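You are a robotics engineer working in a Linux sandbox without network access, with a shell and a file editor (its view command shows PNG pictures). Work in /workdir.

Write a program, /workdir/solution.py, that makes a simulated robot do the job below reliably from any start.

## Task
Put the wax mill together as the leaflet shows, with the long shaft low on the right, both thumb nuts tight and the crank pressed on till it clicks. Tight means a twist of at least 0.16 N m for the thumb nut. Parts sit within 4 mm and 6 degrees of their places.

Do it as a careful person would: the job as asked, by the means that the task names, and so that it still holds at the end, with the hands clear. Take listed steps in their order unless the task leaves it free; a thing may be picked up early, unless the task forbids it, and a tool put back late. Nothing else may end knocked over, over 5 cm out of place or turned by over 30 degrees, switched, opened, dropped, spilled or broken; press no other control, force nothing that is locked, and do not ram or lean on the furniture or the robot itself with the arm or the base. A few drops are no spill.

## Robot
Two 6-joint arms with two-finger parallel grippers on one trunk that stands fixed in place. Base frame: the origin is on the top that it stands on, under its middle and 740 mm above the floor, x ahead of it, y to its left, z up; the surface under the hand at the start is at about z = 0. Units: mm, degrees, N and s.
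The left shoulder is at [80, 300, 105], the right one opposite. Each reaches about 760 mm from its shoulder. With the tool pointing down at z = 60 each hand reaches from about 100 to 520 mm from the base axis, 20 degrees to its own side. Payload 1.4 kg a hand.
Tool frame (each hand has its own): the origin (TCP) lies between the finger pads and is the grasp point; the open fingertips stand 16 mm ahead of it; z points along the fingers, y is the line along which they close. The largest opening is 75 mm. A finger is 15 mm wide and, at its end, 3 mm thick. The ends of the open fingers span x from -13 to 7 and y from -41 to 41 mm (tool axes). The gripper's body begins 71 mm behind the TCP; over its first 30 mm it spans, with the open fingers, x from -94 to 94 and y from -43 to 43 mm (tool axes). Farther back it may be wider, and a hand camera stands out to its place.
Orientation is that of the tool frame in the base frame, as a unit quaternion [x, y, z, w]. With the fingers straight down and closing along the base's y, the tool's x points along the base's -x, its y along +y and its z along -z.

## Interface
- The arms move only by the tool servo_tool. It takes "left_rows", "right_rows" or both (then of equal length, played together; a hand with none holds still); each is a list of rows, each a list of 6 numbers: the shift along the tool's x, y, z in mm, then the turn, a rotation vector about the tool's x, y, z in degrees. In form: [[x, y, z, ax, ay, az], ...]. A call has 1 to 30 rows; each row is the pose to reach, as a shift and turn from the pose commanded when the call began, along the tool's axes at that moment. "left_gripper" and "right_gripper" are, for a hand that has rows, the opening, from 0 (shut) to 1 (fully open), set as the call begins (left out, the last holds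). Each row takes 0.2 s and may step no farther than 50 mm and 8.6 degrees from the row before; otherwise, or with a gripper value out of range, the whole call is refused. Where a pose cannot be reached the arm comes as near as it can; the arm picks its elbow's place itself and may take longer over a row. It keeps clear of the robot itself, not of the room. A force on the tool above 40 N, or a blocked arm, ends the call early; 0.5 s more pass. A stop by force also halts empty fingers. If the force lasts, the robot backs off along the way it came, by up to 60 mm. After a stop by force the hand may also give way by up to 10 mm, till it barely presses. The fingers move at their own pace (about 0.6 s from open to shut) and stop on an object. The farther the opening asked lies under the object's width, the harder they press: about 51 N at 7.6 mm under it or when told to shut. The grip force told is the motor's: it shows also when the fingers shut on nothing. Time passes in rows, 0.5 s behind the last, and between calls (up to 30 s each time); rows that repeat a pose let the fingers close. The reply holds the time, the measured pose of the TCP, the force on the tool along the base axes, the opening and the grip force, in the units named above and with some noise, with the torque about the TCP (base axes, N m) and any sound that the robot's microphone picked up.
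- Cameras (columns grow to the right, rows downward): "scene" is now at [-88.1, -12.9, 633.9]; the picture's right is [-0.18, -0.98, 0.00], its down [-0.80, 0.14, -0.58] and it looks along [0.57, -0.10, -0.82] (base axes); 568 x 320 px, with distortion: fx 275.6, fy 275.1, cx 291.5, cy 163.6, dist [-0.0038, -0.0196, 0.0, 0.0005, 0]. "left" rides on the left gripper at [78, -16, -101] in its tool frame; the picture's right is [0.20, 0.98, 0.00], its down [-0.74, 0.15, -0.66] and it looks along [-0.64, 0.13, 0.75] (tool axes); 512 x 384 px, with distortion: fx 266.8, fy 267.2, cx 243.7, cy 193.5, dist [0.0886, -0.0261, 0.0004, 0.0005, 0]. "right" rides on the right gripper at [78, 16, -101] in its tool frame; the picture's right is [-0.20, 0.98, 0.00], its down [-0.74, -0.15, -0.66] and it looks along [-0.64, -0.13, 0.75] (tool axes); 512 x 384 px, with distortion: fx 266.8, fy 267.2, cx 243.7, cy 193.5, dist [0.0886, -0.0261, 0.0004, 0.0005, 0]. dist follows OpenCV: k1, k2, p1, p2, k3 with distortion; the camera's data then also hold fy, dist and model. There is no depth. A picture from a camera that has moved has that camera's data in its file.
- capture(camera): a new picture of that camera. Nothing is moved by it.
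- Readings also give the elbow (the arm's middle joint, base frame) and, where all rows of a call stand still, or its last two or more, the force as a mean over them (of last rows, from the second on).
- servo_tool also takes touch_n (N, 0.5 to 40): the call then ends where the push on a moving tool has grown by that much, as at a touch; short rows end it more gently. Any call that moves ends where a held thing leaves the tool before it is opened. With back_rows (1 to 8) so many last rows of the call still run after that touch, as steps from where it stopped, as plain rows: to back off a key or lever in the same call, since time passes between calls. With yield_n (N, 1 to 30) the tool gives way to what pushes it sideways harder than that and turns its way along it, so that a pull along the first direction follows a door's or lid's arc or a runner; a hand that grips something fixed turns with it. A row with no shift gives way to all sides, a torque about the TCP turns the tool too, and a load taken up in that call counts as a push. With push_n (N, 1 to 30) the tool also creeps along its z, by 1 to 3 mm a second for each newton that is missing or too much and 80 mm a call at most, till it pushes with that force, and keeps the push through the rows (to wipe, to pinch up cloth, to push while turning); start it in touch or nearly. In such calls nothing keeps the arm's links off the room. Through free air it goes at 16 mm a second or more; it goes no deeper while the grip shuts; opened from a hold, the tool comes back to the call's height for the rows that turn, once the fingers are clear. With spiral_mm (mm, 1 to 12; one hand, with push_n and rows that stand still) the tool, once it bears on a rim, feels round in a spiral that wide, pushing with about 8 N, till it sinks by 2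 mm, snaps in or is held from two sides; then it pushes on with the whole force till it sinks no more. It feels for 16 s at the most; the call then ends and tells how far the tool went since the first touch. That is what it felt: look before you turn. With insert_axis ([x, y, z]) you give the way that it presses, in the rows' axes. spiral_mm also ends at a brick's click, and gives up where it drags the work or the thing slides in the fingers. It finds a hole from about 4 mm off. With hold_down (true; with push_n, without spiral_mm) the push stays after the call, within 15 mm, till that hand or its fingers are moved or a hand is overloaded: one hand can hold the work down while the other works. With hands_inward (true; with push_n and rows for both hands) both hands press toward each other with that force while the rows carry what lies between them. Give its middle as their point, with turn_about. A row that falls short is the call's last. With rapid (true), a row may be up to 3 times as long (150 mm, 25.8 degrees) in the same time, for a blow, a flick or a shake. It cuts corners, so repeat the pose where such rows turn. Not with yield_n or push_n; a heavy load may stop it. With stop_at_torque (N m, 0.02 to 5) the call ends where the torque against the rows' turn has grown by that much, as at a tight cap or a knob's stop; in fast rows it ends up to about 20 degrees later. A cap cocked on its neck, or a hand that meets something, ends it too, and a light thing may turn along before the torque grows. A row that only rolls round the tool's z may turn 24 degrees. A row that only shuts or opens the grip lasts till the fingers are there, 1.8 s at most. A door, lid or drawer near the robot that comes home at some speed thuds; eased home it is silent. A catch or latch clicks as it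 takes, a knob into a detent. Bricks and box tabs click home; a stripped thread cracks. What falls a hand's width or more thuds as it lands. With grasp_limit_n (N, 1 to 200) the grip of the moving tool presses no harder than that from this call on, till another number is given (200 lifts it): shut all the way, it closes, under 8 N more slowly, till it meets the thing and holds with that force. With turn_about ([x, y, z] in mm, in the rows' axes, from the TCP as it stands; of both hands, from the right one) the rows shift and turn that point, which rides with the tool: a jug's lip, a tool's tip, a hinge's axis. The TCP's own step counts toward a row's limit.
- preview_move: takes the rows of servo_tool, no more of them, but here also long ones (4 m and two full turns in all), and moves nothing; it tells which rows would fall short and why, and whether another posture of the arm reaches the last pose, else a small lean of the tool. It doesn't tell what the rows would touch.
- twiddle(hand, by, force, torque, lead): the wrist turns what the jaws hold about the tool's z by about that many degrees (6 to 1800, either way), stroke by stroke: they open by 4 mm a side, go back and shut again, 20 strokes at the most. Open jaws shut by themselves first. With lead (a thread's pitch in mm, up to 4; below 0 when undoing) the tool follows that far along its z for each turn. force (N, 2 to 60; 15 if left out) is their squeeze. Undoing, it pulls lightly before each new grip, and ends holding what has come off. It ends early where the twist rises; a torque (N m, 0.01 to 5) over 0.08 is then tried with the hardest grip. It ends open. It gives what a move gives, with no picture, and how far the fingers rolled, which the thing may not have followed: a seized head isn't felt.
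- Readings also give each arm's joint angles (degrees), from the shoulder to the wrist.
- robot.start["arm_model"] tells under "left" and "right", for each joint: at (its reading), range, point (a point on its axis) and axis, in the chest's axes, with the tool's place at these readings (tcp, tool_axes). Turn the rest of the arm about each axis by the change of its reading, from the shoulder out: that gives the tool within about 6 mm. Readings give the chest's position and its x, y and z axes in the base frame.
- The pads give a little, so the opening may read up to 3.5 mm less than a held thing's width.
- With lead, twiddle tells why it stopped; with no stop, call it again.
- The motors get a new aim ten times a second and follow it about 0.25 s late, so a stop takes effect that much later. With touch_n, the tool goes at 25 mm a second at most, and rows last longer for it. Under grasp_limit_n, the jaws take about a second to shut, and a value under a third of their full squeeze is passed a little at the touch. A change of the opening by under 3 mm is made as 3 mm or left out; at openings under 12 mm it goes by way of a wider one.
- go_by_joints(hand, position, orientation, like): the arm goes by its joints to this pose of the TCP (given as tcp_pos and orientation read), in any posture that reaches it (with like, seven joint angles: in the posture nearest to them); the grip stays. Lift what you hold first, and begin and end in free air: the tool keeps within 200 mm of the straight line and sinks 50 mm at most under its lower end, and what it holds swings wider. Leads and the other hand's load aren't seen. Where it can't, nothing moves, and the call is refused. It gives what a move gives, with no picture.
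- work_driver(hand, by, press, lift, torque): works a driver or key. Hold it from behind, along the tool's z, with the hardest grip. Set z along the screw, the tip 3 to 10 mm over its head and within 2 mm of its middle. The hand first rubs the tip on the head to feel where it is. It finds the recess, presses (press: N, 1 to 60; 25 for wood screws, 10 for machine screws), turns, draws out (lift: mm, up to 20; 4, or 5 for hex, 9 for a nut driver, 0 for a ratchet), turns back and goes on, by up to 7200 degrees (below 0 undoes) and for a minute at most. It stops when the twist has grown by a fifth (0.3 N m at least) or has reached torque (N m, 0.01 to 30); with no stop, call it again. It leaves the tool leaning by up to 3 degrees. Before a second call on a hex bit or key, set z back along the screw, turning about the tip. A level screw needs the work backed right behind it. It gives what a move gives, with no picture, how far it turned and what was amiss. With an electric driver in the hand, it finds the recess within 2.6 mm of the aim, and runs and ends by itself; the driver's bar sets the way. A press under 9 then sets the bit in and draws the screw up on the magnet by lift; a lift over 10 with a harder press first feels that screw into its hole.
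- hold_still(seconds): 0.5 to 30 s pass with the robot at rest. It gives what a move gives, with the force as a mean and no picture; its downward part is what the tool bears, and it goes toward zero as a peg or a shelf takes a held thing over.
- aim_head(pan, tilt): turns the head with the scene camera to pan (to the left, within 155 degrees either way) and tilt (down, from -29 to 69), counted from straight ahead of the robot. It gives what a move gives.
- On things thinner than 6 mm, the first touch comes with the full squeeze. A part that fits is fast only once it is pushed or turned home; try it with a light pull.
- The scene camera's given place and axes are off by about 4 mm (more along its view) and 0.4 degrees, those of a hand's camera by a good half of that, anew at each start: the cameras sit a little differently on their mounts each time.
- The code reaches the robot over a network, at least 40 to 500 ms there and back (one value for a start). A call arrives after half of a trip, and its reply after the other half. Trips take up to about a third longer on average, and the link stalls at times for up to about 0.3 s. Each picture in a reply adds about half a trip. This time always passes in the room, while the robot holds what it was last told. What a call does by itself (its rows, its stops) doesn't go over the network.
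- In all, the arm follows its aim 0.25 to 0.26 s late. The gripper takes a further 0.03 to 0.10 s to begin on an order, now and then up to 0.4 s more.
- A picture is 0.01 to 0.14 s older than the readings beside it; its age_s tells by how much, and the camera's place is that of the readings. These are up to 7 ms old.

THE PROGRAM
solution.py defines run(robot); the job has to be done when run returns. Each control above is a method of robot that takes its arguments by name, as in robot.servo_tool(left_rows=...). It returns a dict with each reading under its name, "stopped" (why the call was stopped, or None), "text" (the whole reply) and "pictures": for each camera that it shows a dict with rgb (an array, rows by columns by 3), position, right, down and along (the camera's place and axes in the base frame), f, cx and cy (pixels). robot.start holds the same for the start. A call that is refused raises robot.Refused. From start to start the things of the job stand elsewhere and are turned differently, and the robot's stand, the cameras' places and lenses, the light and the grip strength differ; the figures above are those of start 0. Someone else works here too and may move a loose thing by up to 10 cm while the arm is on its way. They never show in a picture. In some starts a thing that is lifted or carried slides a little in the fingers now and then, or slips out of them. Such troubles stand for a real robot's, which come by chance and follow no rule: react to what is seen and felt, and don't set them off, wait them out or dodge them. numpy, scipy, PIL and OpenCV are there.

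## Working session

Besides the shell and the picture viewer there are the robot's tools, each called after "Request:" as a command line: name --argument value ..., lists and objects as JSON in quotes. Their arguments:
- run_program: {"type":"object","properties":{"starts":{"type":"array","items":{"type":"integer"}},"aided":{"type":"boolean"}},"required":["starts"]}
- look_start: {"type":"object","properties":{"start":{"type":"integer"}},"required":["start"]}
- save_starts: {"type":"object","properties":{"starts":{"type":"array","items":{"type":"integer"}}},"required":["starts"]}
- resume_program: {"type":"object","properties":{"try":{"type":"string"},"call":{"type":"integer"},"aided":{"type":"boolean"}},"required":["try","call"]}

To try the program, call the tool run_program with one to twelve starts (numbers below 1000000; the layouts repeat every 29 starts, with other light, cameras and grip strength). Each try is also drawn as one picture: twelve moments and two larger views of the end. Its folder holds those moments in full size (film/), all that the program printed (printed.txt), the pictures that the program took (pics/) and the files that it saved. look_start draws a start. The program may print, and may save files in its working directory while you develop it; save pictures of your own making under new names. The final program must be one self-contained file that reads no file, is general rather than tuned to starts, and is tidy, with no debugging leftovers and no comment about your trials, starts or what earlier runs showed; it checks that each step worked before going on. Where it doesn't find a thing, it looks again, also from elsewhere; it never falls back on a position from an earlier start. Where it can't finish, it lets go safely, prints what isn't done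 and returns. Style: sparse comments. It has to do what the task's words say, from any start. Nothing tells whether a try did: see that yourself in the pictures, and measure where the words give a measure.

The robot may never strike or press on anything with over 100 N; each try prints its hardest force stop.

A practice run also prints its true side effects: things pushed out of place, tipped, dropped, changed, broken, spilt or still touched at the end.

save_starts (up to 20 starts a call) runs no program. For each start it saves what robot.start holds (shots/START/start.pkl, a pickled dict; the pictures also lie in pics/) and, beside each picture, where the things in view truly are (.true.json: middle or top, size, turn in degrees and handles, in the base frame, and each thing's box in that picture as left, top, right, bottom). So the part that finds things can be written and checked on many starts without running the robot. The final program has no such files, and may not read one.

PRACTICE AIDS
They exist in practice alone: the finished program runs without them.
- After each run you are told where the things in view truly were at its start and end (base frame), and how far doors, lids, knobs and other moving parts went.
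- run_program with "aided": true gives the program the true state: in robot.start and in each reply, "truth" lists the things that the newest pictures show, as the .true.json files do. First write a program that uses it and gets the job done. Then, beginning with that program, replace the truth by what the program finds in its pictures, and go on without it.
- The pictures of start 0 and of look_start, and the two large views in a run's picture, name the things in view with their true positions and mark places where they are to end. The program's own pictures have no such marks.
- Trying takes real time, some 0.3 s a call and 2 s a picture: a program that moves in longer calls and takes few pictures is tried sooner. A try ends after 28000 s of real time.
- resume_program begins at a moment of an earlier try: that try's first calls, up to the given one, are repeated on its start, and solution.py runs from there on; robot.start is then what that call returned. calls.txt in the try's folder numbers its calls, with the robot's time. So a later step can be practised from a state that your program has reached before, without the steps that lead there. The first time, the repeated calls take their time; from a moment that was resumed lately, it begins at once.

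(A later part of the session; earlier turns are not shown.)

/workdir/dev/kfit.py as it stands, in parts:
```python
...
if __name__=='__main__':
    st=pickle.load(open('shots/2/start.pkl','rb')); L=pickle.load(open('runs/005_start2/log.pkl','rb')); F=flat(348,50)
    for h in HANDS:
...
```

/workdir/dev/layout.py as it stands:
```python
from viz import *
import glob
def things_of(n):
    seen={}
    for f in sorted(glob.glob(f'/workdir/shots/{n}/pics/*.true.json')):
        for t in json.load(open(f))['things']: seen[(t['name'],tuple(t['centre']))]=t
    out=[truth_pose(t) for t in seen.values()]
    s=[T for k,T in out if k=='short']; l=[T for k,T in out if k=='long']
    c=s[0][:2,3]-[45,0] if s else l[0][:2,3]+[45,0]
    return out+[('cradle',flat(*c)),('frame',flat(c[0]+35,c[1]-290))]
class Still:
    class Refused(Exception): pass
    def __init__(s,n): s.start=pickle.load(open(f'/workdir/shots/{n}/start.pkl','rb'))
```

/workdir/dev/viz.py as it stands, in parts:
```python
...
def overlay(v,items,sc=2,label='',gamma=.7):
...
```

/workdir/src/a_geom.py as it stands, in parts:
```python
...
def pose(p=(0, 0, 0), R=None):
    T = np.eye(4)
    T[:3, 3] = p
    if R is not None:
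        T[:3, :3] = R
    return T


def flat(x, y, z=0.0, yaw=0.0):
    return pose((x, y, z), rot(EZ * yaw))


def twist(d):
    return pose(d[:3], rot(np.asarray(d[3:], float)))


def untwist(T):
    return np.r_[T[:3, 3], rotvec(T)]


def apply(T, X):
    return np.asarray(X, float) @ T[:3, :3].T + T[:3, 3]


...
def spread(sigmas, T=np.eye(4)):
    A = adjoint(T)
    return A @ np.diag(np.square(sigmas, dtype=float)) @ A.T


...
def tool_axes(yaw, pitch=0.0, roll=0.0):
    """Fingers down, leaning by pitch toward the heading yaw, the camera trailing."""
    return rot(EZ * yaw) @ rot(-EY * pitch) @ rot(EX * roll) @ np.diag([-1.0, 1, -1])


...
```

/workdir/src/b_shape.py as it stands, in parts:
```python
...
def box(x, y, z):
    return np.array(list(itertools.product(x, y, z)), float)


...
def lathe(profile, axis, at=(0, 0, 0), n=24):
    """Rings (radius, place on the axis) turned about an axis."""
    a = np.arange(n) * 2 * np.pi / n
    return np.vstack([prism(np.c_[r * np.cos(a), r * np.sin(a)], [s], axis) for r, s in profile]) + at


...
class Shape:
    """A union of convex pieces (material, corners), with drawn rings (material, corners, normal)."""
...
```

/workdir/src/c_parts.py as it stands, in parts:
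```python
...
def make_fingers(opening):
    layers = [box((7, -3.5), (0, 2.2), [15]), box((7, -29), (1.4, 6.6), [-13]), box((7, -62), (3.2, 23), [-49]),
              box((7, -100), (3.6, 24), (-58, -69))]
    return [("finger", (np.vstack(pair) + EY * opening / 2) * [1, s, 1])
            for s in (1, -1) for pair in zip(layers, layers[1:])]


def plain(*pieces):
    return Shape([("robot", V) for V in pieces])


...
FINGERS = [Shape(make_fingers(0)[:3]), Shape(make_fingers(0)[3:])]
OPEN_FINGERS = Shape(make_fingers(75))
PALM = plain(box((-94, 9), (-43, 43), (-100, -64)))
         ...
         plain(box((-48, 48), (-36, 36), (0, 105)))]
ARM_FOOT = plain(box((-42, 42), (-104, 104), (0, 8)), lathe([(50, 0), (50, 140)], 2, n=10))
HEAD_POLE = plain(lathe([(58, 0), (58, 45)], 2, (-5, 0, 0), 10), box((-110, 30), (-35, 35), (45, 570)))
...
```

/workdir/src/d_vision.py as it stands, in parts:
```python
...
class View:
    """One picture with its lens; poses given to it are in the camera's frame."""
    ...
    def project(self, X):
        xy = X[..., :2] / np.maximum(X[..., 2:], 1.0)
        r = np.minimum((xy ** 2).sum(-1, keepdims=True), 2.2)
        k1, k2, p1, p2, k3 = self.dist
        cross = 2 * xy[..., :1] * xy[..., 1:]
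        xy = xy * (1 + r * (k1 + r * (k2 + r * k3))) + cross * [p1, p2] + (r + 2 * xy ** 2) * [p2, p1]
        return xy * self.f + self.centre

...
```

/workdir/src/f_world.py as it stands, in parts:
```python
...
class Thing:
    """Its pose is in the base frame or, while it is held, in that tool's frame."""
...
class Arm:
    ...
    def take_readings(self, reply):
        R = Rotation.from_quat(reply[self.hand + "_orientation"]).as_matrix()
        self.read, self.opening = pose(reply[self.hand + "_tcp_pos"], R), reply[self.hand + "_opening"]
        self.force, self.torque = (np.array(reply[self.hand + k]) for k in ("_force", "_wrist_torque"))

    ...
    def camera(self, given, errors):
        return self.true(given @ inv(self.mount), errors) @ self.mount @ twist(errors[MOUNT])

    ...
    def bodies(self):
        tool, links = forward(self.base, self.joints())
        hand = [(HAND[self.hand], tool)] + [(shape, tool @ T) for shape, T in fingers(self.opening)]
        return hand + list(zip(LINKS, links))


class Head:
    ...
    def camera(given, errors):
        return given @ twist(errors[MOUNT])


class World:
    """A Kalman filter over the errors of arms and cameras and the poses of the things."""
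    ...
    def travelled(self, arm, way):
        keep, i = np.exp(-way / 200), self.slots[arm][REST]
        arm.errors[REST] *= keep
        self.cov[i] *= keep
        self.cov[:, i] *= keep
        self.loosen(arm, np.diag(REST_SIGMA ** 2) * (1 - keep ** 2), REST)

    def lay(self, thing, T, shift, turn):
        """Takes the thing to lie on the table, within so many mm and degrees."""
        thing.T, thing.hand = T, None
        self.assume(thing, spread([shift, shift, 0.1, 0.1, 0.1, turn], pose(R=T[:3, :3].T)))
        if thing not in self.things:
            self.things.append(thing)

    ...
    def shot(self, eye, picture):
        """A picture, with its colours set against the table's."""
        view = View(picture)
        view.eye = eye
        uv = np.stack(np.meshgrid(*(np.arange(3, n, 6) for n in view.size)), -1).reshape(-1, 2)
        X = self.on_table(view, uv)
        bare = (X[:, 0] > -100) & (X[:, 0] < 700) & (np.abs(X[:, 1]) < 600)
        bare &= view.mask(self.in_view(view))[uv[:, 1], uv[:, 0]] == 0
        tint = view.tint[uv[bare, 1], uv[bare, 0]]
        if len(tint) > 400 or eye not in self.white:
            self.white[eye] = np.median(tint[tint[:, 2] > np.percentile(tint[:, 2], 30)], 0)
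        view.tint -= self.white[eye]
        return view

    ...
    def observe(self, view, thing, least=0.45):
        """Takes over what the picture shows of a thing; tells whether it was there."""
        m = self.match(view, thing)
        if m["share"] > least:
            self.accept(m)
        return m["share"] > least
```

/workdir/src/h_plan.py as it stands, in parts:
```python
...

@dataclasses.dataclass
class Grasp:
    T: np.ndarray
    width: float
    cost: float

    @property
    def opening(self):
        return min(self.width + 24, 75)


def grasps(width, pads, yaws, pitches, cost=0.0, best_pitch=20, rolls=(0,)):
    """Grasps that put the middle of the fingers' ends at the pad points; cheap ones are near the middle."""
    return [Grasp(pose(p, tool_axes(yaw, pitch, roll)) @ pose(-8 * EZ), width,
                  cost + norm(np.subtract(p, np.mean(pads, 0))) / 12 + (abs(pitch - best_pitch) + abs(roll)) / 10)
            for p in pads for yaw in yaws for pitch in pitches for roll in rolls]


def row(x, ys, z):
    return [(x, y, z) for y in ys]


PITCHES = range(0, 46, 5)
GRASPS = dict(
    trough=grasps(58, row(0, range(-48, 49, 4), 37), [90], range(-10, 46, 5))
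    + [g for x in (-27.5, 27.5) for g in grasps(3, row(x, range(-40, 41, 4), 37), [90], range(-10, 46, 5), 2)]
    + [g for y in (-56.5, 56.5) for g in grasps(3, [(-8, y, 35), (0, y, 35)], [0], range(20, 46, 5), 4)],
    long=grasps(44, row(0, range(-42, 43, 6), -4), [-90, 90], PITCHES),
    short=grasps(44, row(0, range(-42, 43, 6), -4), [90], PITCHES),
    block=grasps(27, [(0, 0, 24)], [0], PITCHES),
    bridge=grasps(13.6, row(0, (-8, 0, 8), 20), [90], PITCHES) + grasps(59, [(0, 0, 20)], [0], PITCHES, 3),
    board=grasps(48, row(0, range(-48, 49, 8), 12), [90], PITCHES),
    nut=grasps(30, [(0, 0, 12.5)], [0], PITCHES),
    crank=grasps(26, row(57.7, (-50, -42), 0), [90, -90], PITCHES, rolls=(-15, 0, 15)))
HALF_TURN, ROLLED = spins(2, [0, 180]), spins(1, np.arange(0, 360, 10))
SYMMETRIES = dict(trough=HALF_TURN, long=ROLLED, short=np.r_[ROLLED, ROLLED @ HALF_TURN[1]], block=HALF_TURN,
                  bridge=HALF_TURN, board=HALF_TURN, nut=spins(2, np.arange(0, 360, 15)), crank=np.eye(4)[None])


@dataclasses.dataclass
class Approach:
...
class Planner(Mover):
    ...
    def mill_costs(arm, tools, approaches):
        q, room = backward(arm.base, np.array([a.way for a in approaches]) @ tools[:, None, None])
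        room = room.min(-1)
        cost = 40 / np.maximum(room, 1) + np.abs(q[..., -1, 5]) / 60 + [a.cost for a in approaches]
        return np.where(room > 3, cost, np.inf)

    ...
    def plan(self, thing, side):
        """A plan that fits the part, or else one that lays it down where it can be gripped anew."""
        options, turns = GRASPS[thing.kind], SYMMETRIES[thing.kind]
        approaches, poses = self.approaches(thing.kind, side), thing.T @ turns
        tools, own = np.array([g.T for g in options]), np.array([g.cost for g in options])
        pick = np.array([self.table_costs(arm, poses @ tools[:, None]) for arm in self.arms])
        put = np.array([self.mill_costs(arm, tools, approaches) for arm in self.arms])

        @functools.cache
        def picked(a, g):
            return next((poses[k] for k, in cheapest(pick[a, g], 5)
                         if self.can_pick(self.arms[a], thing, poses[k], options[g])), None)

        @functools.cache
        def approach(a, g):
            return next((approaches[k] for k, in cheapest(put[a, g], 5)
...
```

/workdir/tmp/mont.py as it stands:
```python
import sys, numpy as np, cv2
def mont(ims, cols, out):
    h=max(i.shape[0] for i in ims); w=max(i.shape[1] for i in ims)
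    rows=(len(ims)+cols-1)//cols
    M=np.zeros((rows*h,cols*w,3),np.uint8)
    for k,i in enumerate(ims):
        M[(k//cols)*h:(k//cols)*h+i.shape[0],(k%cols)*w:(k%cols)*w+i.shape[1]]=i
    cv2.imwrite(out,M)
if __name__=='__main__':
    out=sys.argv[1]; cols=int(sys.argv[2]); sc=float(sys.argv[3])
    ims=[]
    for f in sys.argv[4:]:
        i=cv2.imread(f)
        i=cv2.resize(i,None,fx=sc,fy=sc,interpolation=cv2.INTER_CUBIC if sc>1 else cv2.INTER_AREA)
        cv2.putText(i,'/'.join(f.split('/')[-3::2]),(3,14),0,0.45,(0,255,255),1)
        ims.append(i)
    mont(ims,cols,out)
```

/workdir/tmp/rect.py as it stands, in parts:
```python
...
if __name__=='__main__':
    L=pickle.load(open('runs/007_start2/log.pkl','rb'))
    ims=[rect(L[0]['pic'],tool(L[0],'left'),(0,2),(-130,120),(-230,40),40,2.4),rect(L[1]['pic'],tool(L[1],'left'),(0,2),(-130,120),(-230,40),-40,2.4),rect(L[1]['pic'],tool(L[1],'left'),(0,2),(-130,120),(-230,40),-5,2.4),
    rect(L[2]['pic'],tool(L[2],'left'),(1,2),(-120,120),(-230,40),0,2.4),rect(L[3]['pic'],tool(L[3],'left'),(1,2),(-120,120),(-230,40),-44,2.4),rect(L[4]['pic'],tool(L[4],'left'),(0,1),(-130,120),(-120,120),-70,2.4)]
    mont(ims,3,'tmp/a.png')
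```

```bash
cd /workdir && cat > tmp/t2.py <<'E'
from viz import *
st=pickle.load(open('shots/2/start.pkl','rb')); L=pickle.load(open('runs/007_start2/log.pkl','rb'))
W=World(st); ims=[]
for i,e in enumerate(L):
    for b in W.arms: b.take_readings(e['last'])
    a=W.head if e['cam']=='scene' else W.arms[HANDS.index(e['cam'])]
    v=View(e['pic']); v.eye=a
    ims.append(overlay(v,[],.75,'%d %s %.0f %.0f'%(i,e['cam'],W.arms[0].opening,W.arms[1].opening),.55))
mont(ims,5,'tmp/a.png')
E
./py tmp/t2.py
```

```text
(no output)
```

View /workdir/tmp/a.png

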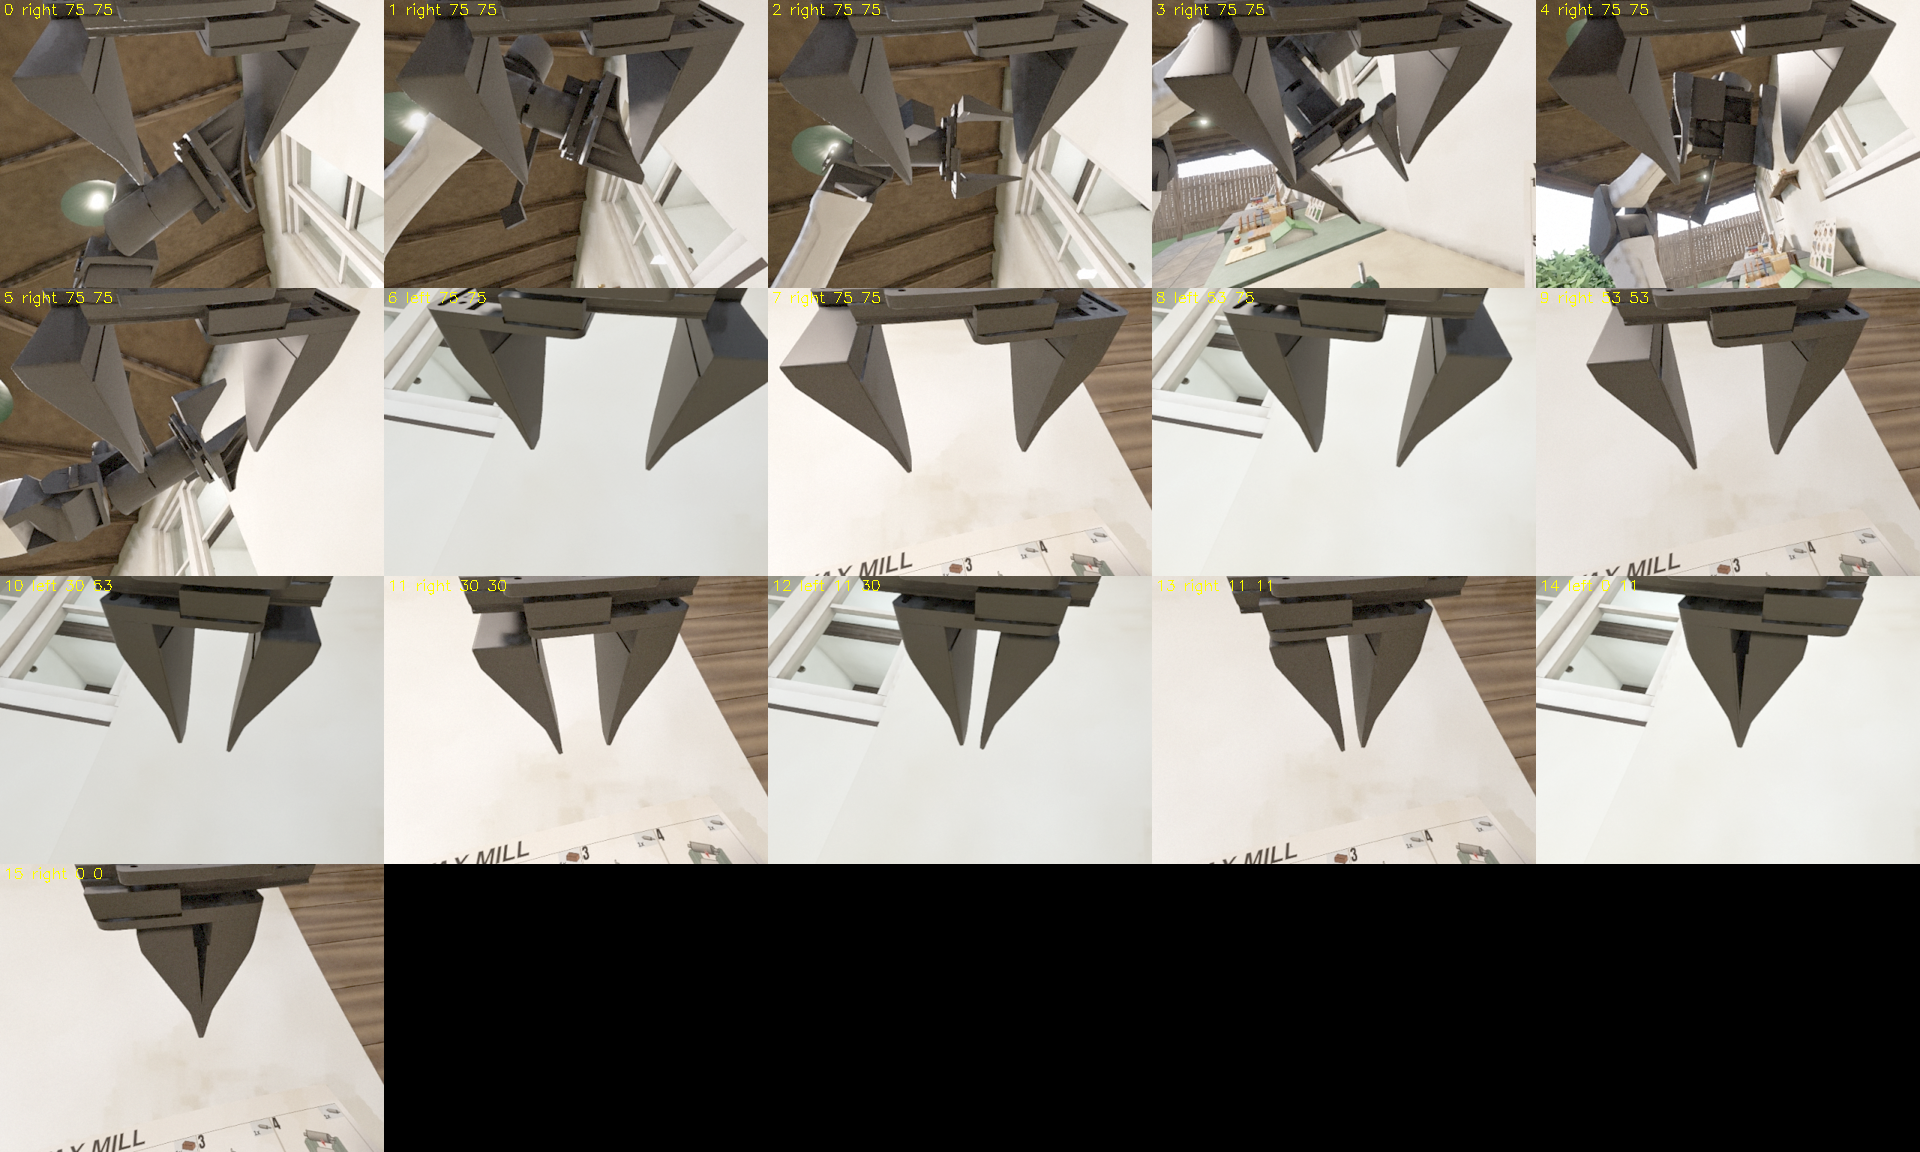

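```bash
cd /workdir && cat > tmp/t2.py <<'E'
from viz import *
st=pickle.load(open('shots/2/start.pkl','rb')); L=pickle.load(open('runs/005_start2/log.pkl','rb')); L7=pickle.load(open('runs/007_start2/log.pkl','rb'))
W=World(st); F=Thing('frame',None); W.lay(F,flat(345,53,0,1),5,1)
ims=[]
for i in (6,5):
    e=L7[i]; a=W.arms[HANDS.index(e['cam'])]
    v=W.shot(a,e['pic']); T=inv(a.mount)
    d,c,sh,ln=v.fit(OPEN_FINGERS,T,spread([2,2,2,.3,.3,.3],a.mount),[(PALM,T)]); print(e['cam'],untwist(inv(a.mount)@inv(twist(d))@a.mount),d,np.sqrt(np.diag(c)),sh,ln)
    ims.append(overlay(v,[(OPEN_FINGERS,T@twist(d),[(PALM,T)])],1.25,'',.55))
for i,e in enumerate(L):
    a=W.arms[HANDS.index(e['cam'])]
    for b in W.arms: b.take_readings(e['last'])
    W.travelled(a,300); W.observe(W.shot(a,e['pic']),F,.4)
for i in (0,1,2,5):
    e=L7[i]
    for b in W.arms: b.take_readings(e['last'])
    a=W.arms[1]; v=W.shot(a,e['pic']); C=inv(a.camera(v.pose,a.errors)); B=[(s,C@T) for s,T in W.arms[0].bodies()]
    im=overlay(v,[(s,T,[]) for s,T in B[:3]],2.5,'',.45); u=(v.size-v.project(apply(B[0][1],(-20,0,-80))))*2.5
    x,y=np.clip(u-[320,240],0,[640,480]).astype(int); ims.append(im[y:y+480,x:x+640])
mont(ims,3,'tmp/a.png')
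E
./py tmp/t2.py
```

```text
Traceback (most recent call last):
  File "/workdir/tmp/t2.py", line 7, in <module>
    v=W.shot(a,e['pic']); T=inv(a.mount)
  File "/workdir/src/f_world.py", line 133, in shot
    self.white[eye] = np.median(tint[tint[:, 2] > np.percentile(tint[:, 2], 30)], 0)
                                                  ~~~~~~~~~~~~~^^^^^^^^^^^^^^^^
IndexError: index -1 is out of bounds for axis 0 with size 0
```

View /workdir/tmp/a.png

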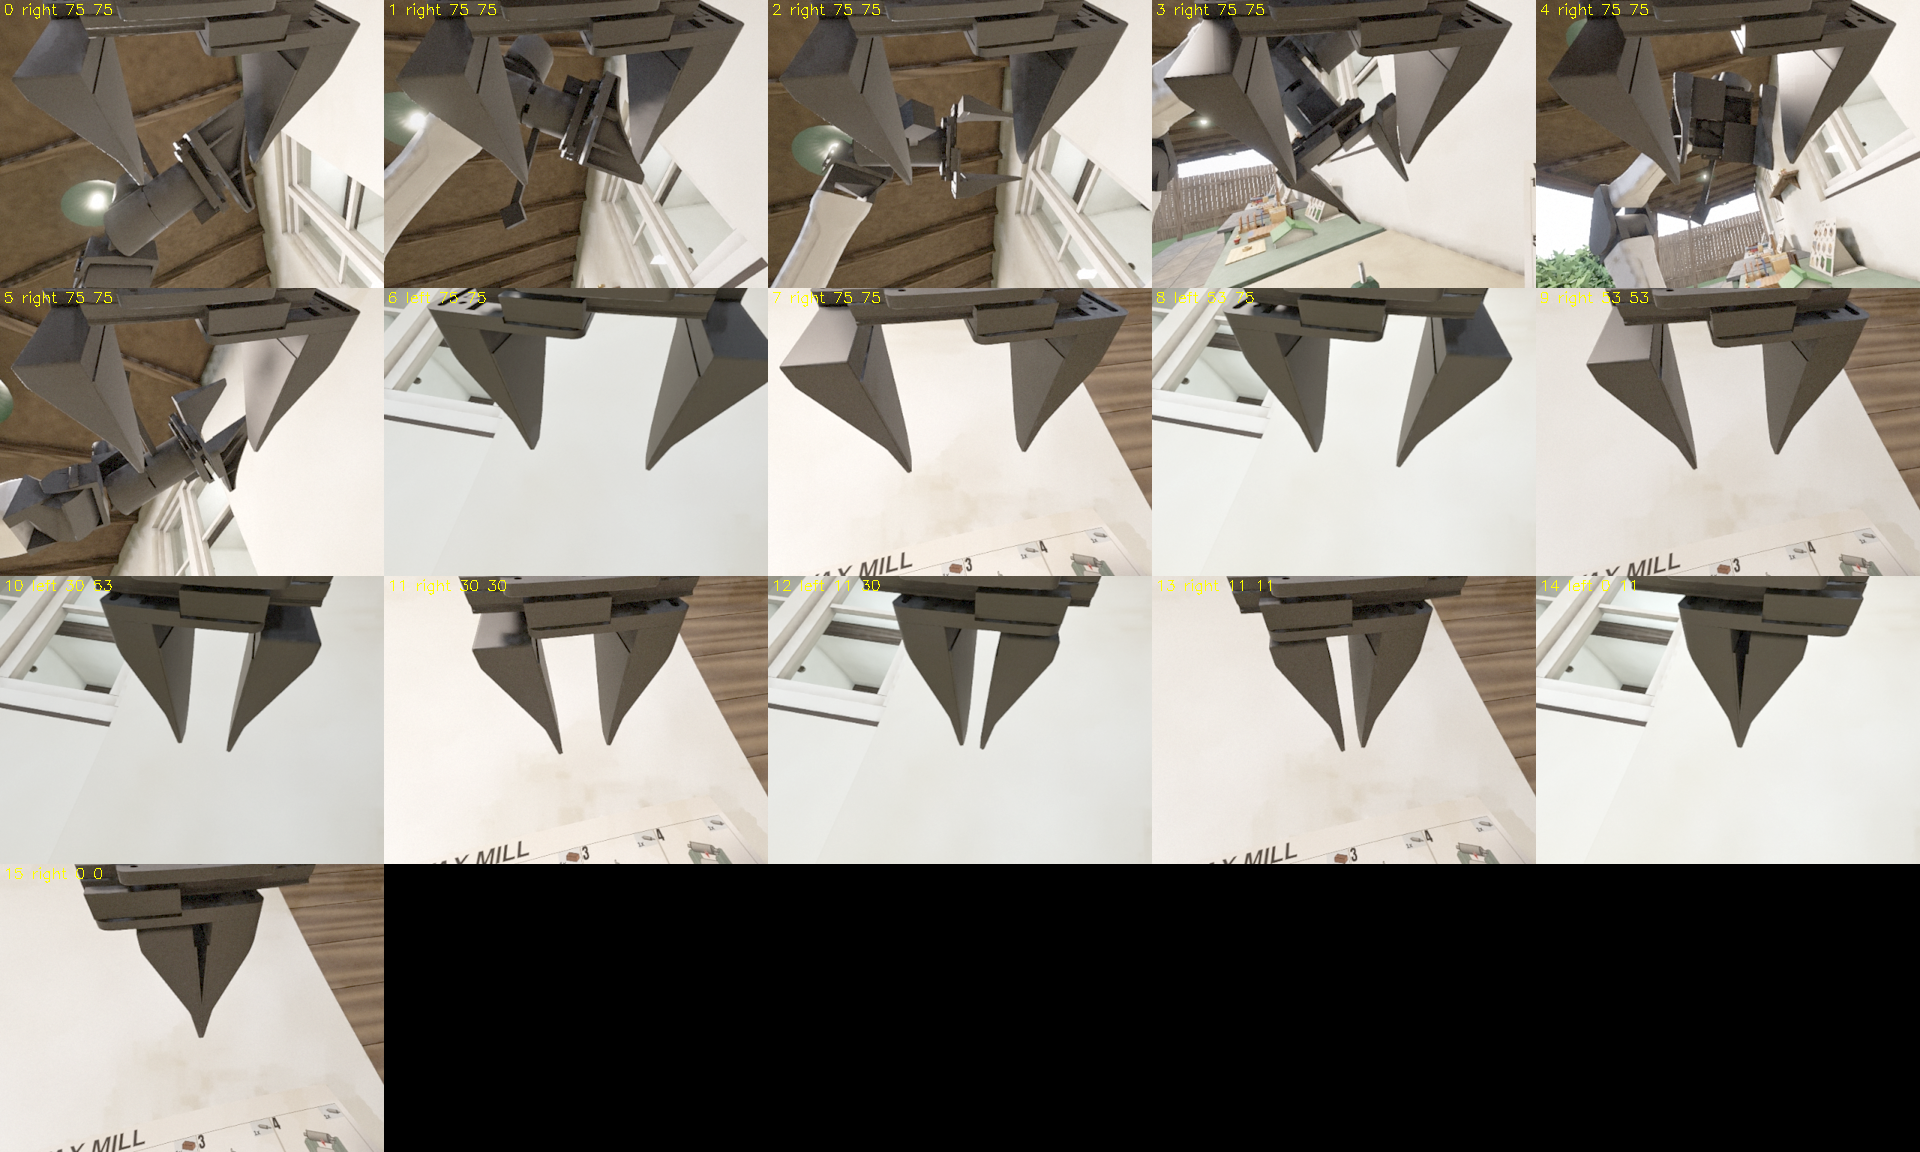

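```bash
cd /workdir && python3 - <<'E'
s=open('src/f_world.py').read()
s=s.replace("if len(tint) > 400 or eye not in self.white:","if len(tint) > 400:").replace("view.tint -= self.white[eye]","view.tint -= self.white.get(eye, 0)")
open('src/f_world.py','w').write(s)
E
./py tmp/t2.py
```

```text
left [ 3.   -1.14  0.68 -0.33  0.07 -0.3 ] [-0.46 -3.1  -0.78 -0.07  0.36  0.27] [0.17 0.11 0.15 0.12 0.19 0.18] 0.6419827430646916 1236.0
right [-0.88 -0.54 -0.97 -0.25  0.12  0.45] [-0.69  0.41  0.74  0.33  0.33 -0.26] [0.17 0.11 0.11 0.11 0.18 0.19] 0.5243744018458172 1332.0
```

View /workdir/tmp/a.png

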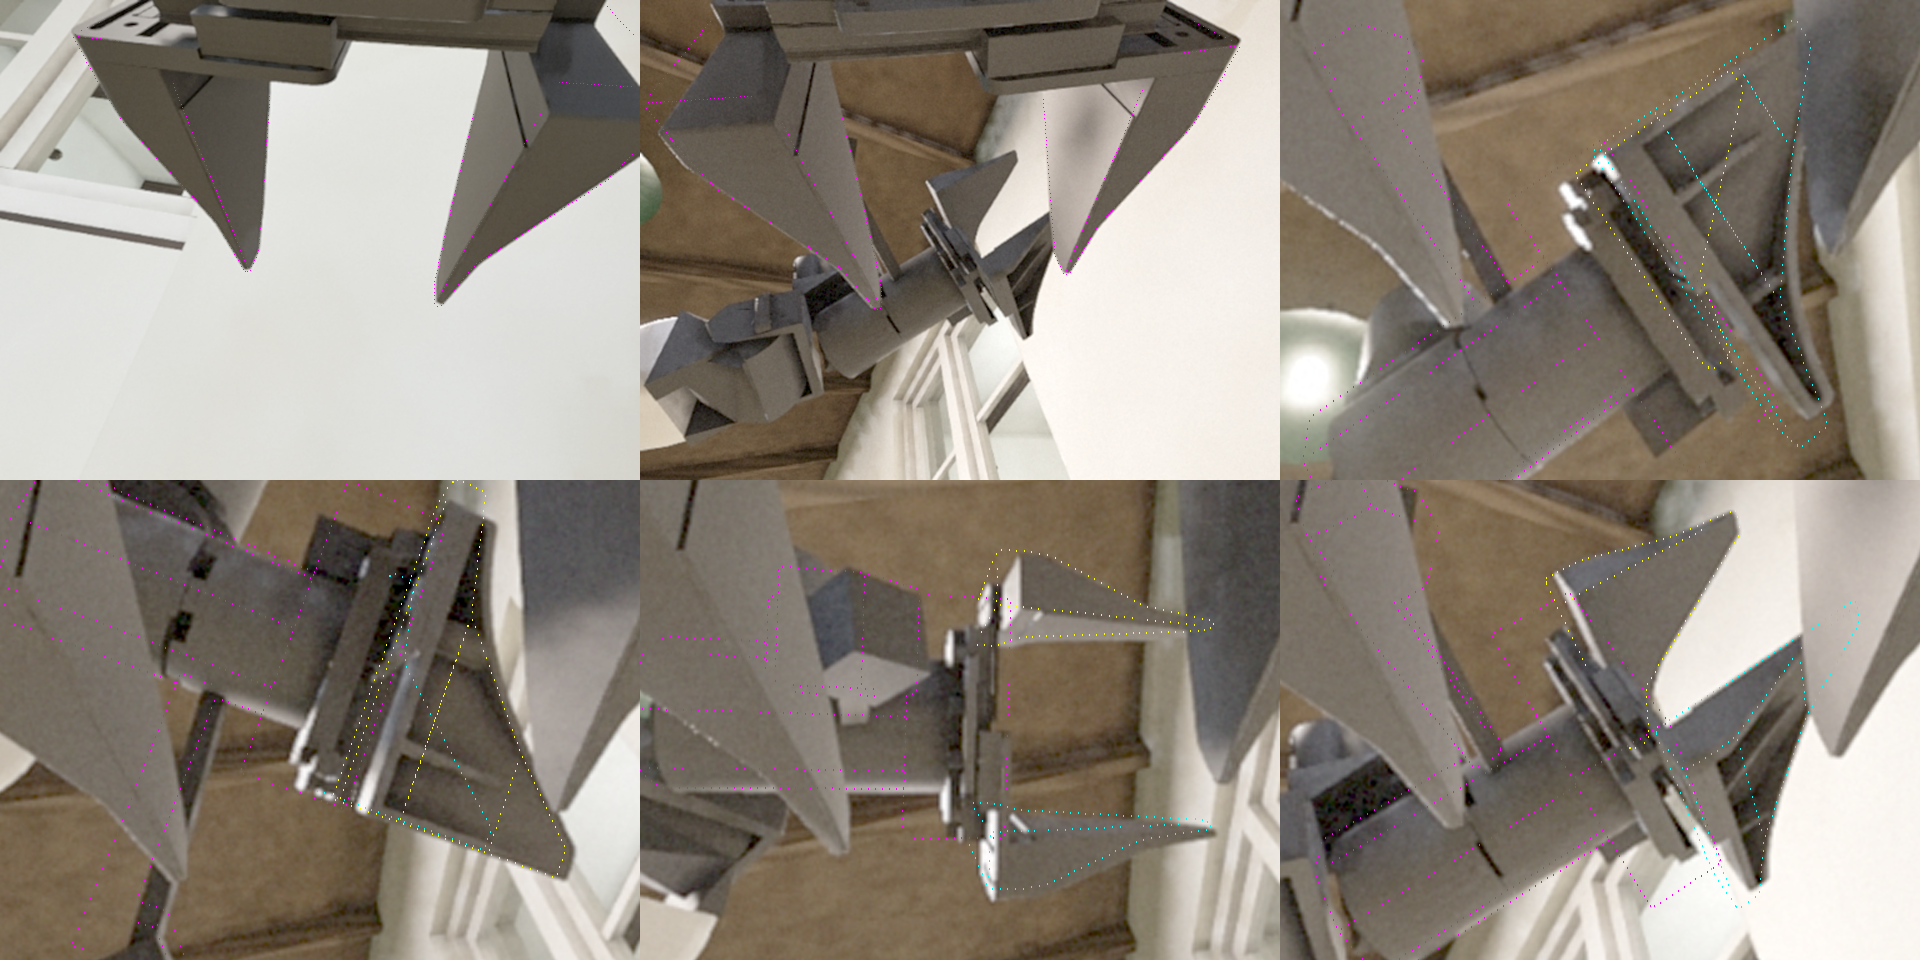

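```bash
cd /workdir && python3 - <<'E'
s=open('src/c_parts.py').read()
s=s.replace("box((7, -100), (3.6, 24), (-58, -69))]","box((7, -94), (3.6, 24), (-58, -69))]")
s=s.replace("OPEN_FINGERS = Shape(make_fingers(75))","OPEN_FINGERS = Shape([make_fingers(75)[k] for k in (0, 1, 3, 4)])")
s=s.replace("ARM_FOOT = plain(box((-42, 42), (-104, 104), (0, 8)), lathe([(50, 0), (50, 140)], 2, n=10))","ARM_FOOT = plain(box((-38, 38), (-102, 102), (0, 5)), lathe([(39, 0), (39, 60), (48, 75), (48, 140)], 2, n=12))")
open('src/c_parts.py','w').write(s)
s=open('src/h_plan.py').read()
i=s.index('@dataclasses.dataclass\nclass Grasp'); j=s.index('HALF_TURN, ROLLED')
s=s[:i]+'''@dataclasses.dataclass
class Grasp:
    T: np.ndarray
    width: float
    opening: float
    cost: float
    firm: bool


def grasps(width, pads, yaws, pitches, cost=0.0, rolls=(0,), gap=24, firm=True):
    """Grasps that put the middle of the fingers' ends at the pad points; only firm ones serve for fitting."""
    return [Grasp(pose(p, tool_axes(yaw, pitch, roll)) @ pose(-8 * EZ), width, min(width + gap, 75),
                  cost + norm(np.subtract(p, np.mean(pads, 0))) / 12 + (abs(pitch - 20) + abs(roll)) / 10, firm)
            for p in pads for yaw in yaws for pitch in pitches for roll in rolls]


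def row(x, ys, z):
    return [(x, y, z) for y in ys]


PITCHES, ANY_PITCH = range(0, 46, 5), range(-25, 46, 10)
GRASPS = dict(
    trough=grasps(3, row(-27.5, range(-16, 17, 4), 37), [90, -90], range(15, 46, 5))
    + grasps(58, row(0, (-32, -16, 0, 16, 32), 35), [90], ANY_PITCH, firm=False)
    + grasps(3, [(-8, 56.5, 35), (0, 56.5, 35)], [0, 180], range(20, 46, 5), 4, firm=False),
    long=grasps(44, row(0, range(-18, 19, 6), -4), [-90, 90], PITCHES),
    short=grasps(44, row(0, range(-18, 19, 6), -4), [90], PITCHES),
    block=grasps(27, [(0, 0, 24)], [0], PITCHES)
    + grasps(27, [(0, 0, 20)], [0], ANY_PITCH, 3, (-12, 0, 12), 14, False)
    + grasps(16, [(0, 0, 22)], [90], ANY_PITCH, 5, gap=26, firm=False),
    bridge=grasps(13.6, row(0, (-8, 0, 8), 20), [90], PITCHES) + grasps(59, [(0, 0, 20)], [0], PITCHES, 3),
    board=grasps(48, row(0, range(-48, 49, 8), 12), [90], PITCHES)
    + grasps(48, row(0, range(-70, 71, 14), 13), [90], ANY_PITCH, 4, (-6, 0, 6), firm=False),
    nut=grasps(30, [(0, 0, 12.5)], [0], PITCHES)
    + grasps(30, [(0, 0, 12.5)], [0], ANY_PITCH, 3, (-10, 0, 10), 14, False)
    + grasps(30, [(0, 0, 16)], [0], ANY_PITCH, 5, (-20, 20), 14, False),
    crank=grasps(26, row(57.7, (-50, -42), 0), [90], PITCHES, rolls=(-15, 0, 15))
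    + grasps(26, row(57.7, (-50, -42), 0), [90, -90], ANY_PITCH, 2, (-25, 0, 25), firm=False)
    + grasps(6, [(30, -21, 2)], [0, 180], ANY_PITCH, 3, firm=False))
'''+s[j:]
s=s.replace('''        put = np.array([self.mill_costs(arm, tools, approaches) for arm in self.arms])
''','''        put = np.array([self.mill_costs(arm, tools[:sum(g.firm for g in options)], approaches) for arm in self.arms])
        put = np.pad(put, ((0, 0), (0, len(options) - put.shape[1]), (0, 0)), constant_values=np.inf)
''')
open('src/h_plan.py','w').write(s)
E
./py tmp/t.py "range(0,20,2)" > tmp/o1.txt & ./py tmp/t.py "range(1,20,2)" > tmp/o2.txt; wait; cat tmp/o1.txt tmp/o2.txt | grep -v "long \|short " | grep "start\|via\|FAIL" | cut -c1-190
```

```text
start 0 [348. -50.]
start 2 [348.  50.]
start 4 [348. -50.]
  nut     140 -292  155:  l w30 pad(0,0) pitch45 room 41/66 put[ 0.  -0.7 -0.7] via 165,-210 | l w30 pad(0,0) pitch35 room 52/28 put[ 0.4 -0.4 -0.8] 0.7s
  crank   277 -314    3:  r w26 pad(58,-42) pitch10 room 16/37 put[ 0.2 -0.  -1. ] via 410,-245 | r w26 pad(58,-50) pitch25 room 42/29 put[ 0.2  0.4 -0.9] 0.7s
start 6 [ 298. -100.]
  block   410 -182 -159:  r w27 pad(0,0) pitch25 room 58/52 put[ 0.4  0.2 -0.9] via 445,-280 | r w27 pad(0,0) pitch40 room 45/17 put[ 0.6  0.  -0.8] 0.5s
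  block   329 -242  142:  r w16 pad(0,0) pitch45 room 28/31 put[ 0.4 -0.6 -0.7] via 445,-245 | r w27 pad(0,0) pitch35 room 54/20 put[ 0.6  0.  -0.8] 0.4s
  crank   300 -335    1:  r w6 pad(30,-21) pitch25 room 38/44 put[ 0.2 -0.4 -0.9] via 340,-315 | r w26 pad(58,-50) pitch25 room 44/22 put[ 0.2  0.4 -0.9] 0.7s
start 8 [348.  50.]
  trough  644   99  125:  l w3 pad(0,56) pitch45 room 30/64 put[ 0.4 -0.6 -0.7] via 305,-140 | r w3 pad(-28,0) pitch25 room 45/40 put[ 0.   0.4 -0.9] 1.1s
start 10 [348.  50.]
  block   466  -18 -125:  r w27 pad(0,0) pitch20 room 31/32 put[ 0.   0.3 -0.9] via 130,-105 | l w27 pad(0,0) pitch35 room 58/22 put[ 0.6  0.  -0.8] 0.4s
start 12 [298. 100.]
  block   286  -62   88:  r w27 pad(0,0) pitch20 room 47/29 put[-0.2  0.3 -0.9] via 270,-105 | l w27 pad(0,0) pitch35 room 69/20 put[ 0.6  0.  -0.8] 0.6s
  nut     -17 -154  135:  r w30 pad(0,0) pitch20 room 24/45 put[ 0.3  0.2 -0.9] via 270,-105 | l w30 pad(0,0) pitch30 room 63/21 put[ 0.4 -0.3 -0.9] 0.9s
start 14 [348. 100.]
  block   116   24  -22:  r w27 pad(0,0) pitch20 room 34/44 put[ 0.   0.3 -0.9] via 130,-35 | l w27 pad(0,0) pitch30 room 48/19 put[ 0.5  0.  -0.9] 0.4s
  nut     158 -268   14:  l w30 pad(0,0) pitch35 room 28/63 put[ 0.3 -0.5 -0.8] via 305,-105 | l w30 pad(0,0) pitch30 room 60/22 put[ 0.5 -0.1 -0.9] 0.9s
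start 16 [ 298. -100.]
  crank   161 -330    8:  r w26 pad(58,-50) pitch15 room 31/21 put[-0.1 -0.2 -1. ] via 305,-350 | r w26 pad(58,-50) pitch25 room 27/22 put[ 0.2  0.4 -0.9] 0.7s
start 18 [348.  50.]
  block   135 -463  153:  r w27 pad(0,0) pitch15 room 32/41 put[ 0.2 -0.1 -1. ] via 305,-420 | r w27 pad(0,0) pitch40 room 23/20 put[ 0.6  0.  -0.8] 0.4s
start 1 [348.   0.]
  trough  534   35  102:  l w3 pad(-28,0) pitch30 room 27/32 put[ 0.2 -0.4 -0.9] via 165,70 | l w3 pad(-28,0) pitch25 room 38/41 put[ 0.  -0.4 -0.9] 2.5s
start 3 [348. -50.]
  block   381 -185  -21:  r w27 pad(0,0) pitch15 room 54/40 put[ 0.3  0.2 -0.9] via 445,-210 | r w27 pad(0,0) pitch45 room 43/21 put[ 0.7  0.  -0.7] 0.5s
  crank   328 -277   39:  r w6 pad(30,-21) pitch25 room 47/40 put[ 0.2 -0.4 -0.9] via 340,-280 | r w26 pad(58,-50) pitch25 room 40/29 put[ 0.2  0.4 -0.9] 0.5s
start 5 [348.  50.]
  block   352  -87 -140:  r w27 pad(0,0) pitch45 room 35/28 put[ 0.   0.7 -0.7] via 200,-35 | l w27 pad(0,0) pitch35 room 49/22 put[ 0.6  0.  -0.8] 0.6s
start 7 [348.  50.]
  block   459   -8  -17:  r w16 pad(0,0) pitch25 room 37/46 put[ 0.4  0.2 -0.9] via 200,-35 | l w27 pad(0,0) pitch30 room 52/17 put[ 0.5  0.  -0.9] 1.3s
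start 9 [348. -50.]
start 11 [298. 100.]
  block   271  -78 -128:  r w27 pad(0,0) pitch20 room 50/44 put[ 0.   0.3 -0.9] via 130,-35 | l w27 pad(0,0) pitch30 room 48/16 put[ 0.5  0.  -0.9] 0.4s
  block   283 -284   -1:  r w27 pad(0,0) pitch20 room 34/44 put[ 0.   0.3 -0.9] via 130,-35 | l w27 pad(0,0) pitch40 room 37/17 put[ 0.6  0.  -0.8] 0.4s
start 13 [348. -50.]
start 15 [348.  50.]
start 17 [ 298. -100.]
start 19 [348.   0.]
  board   566   65  173:  l w48 pad(0,14) pitch-25 room 10/18 put[-0.1 -0.4 -0.9] via 165,70 | r w48 pad(0,0) pitch20 room 52/32 put[ 0.3  0.3 -0.9] 0.4s
```

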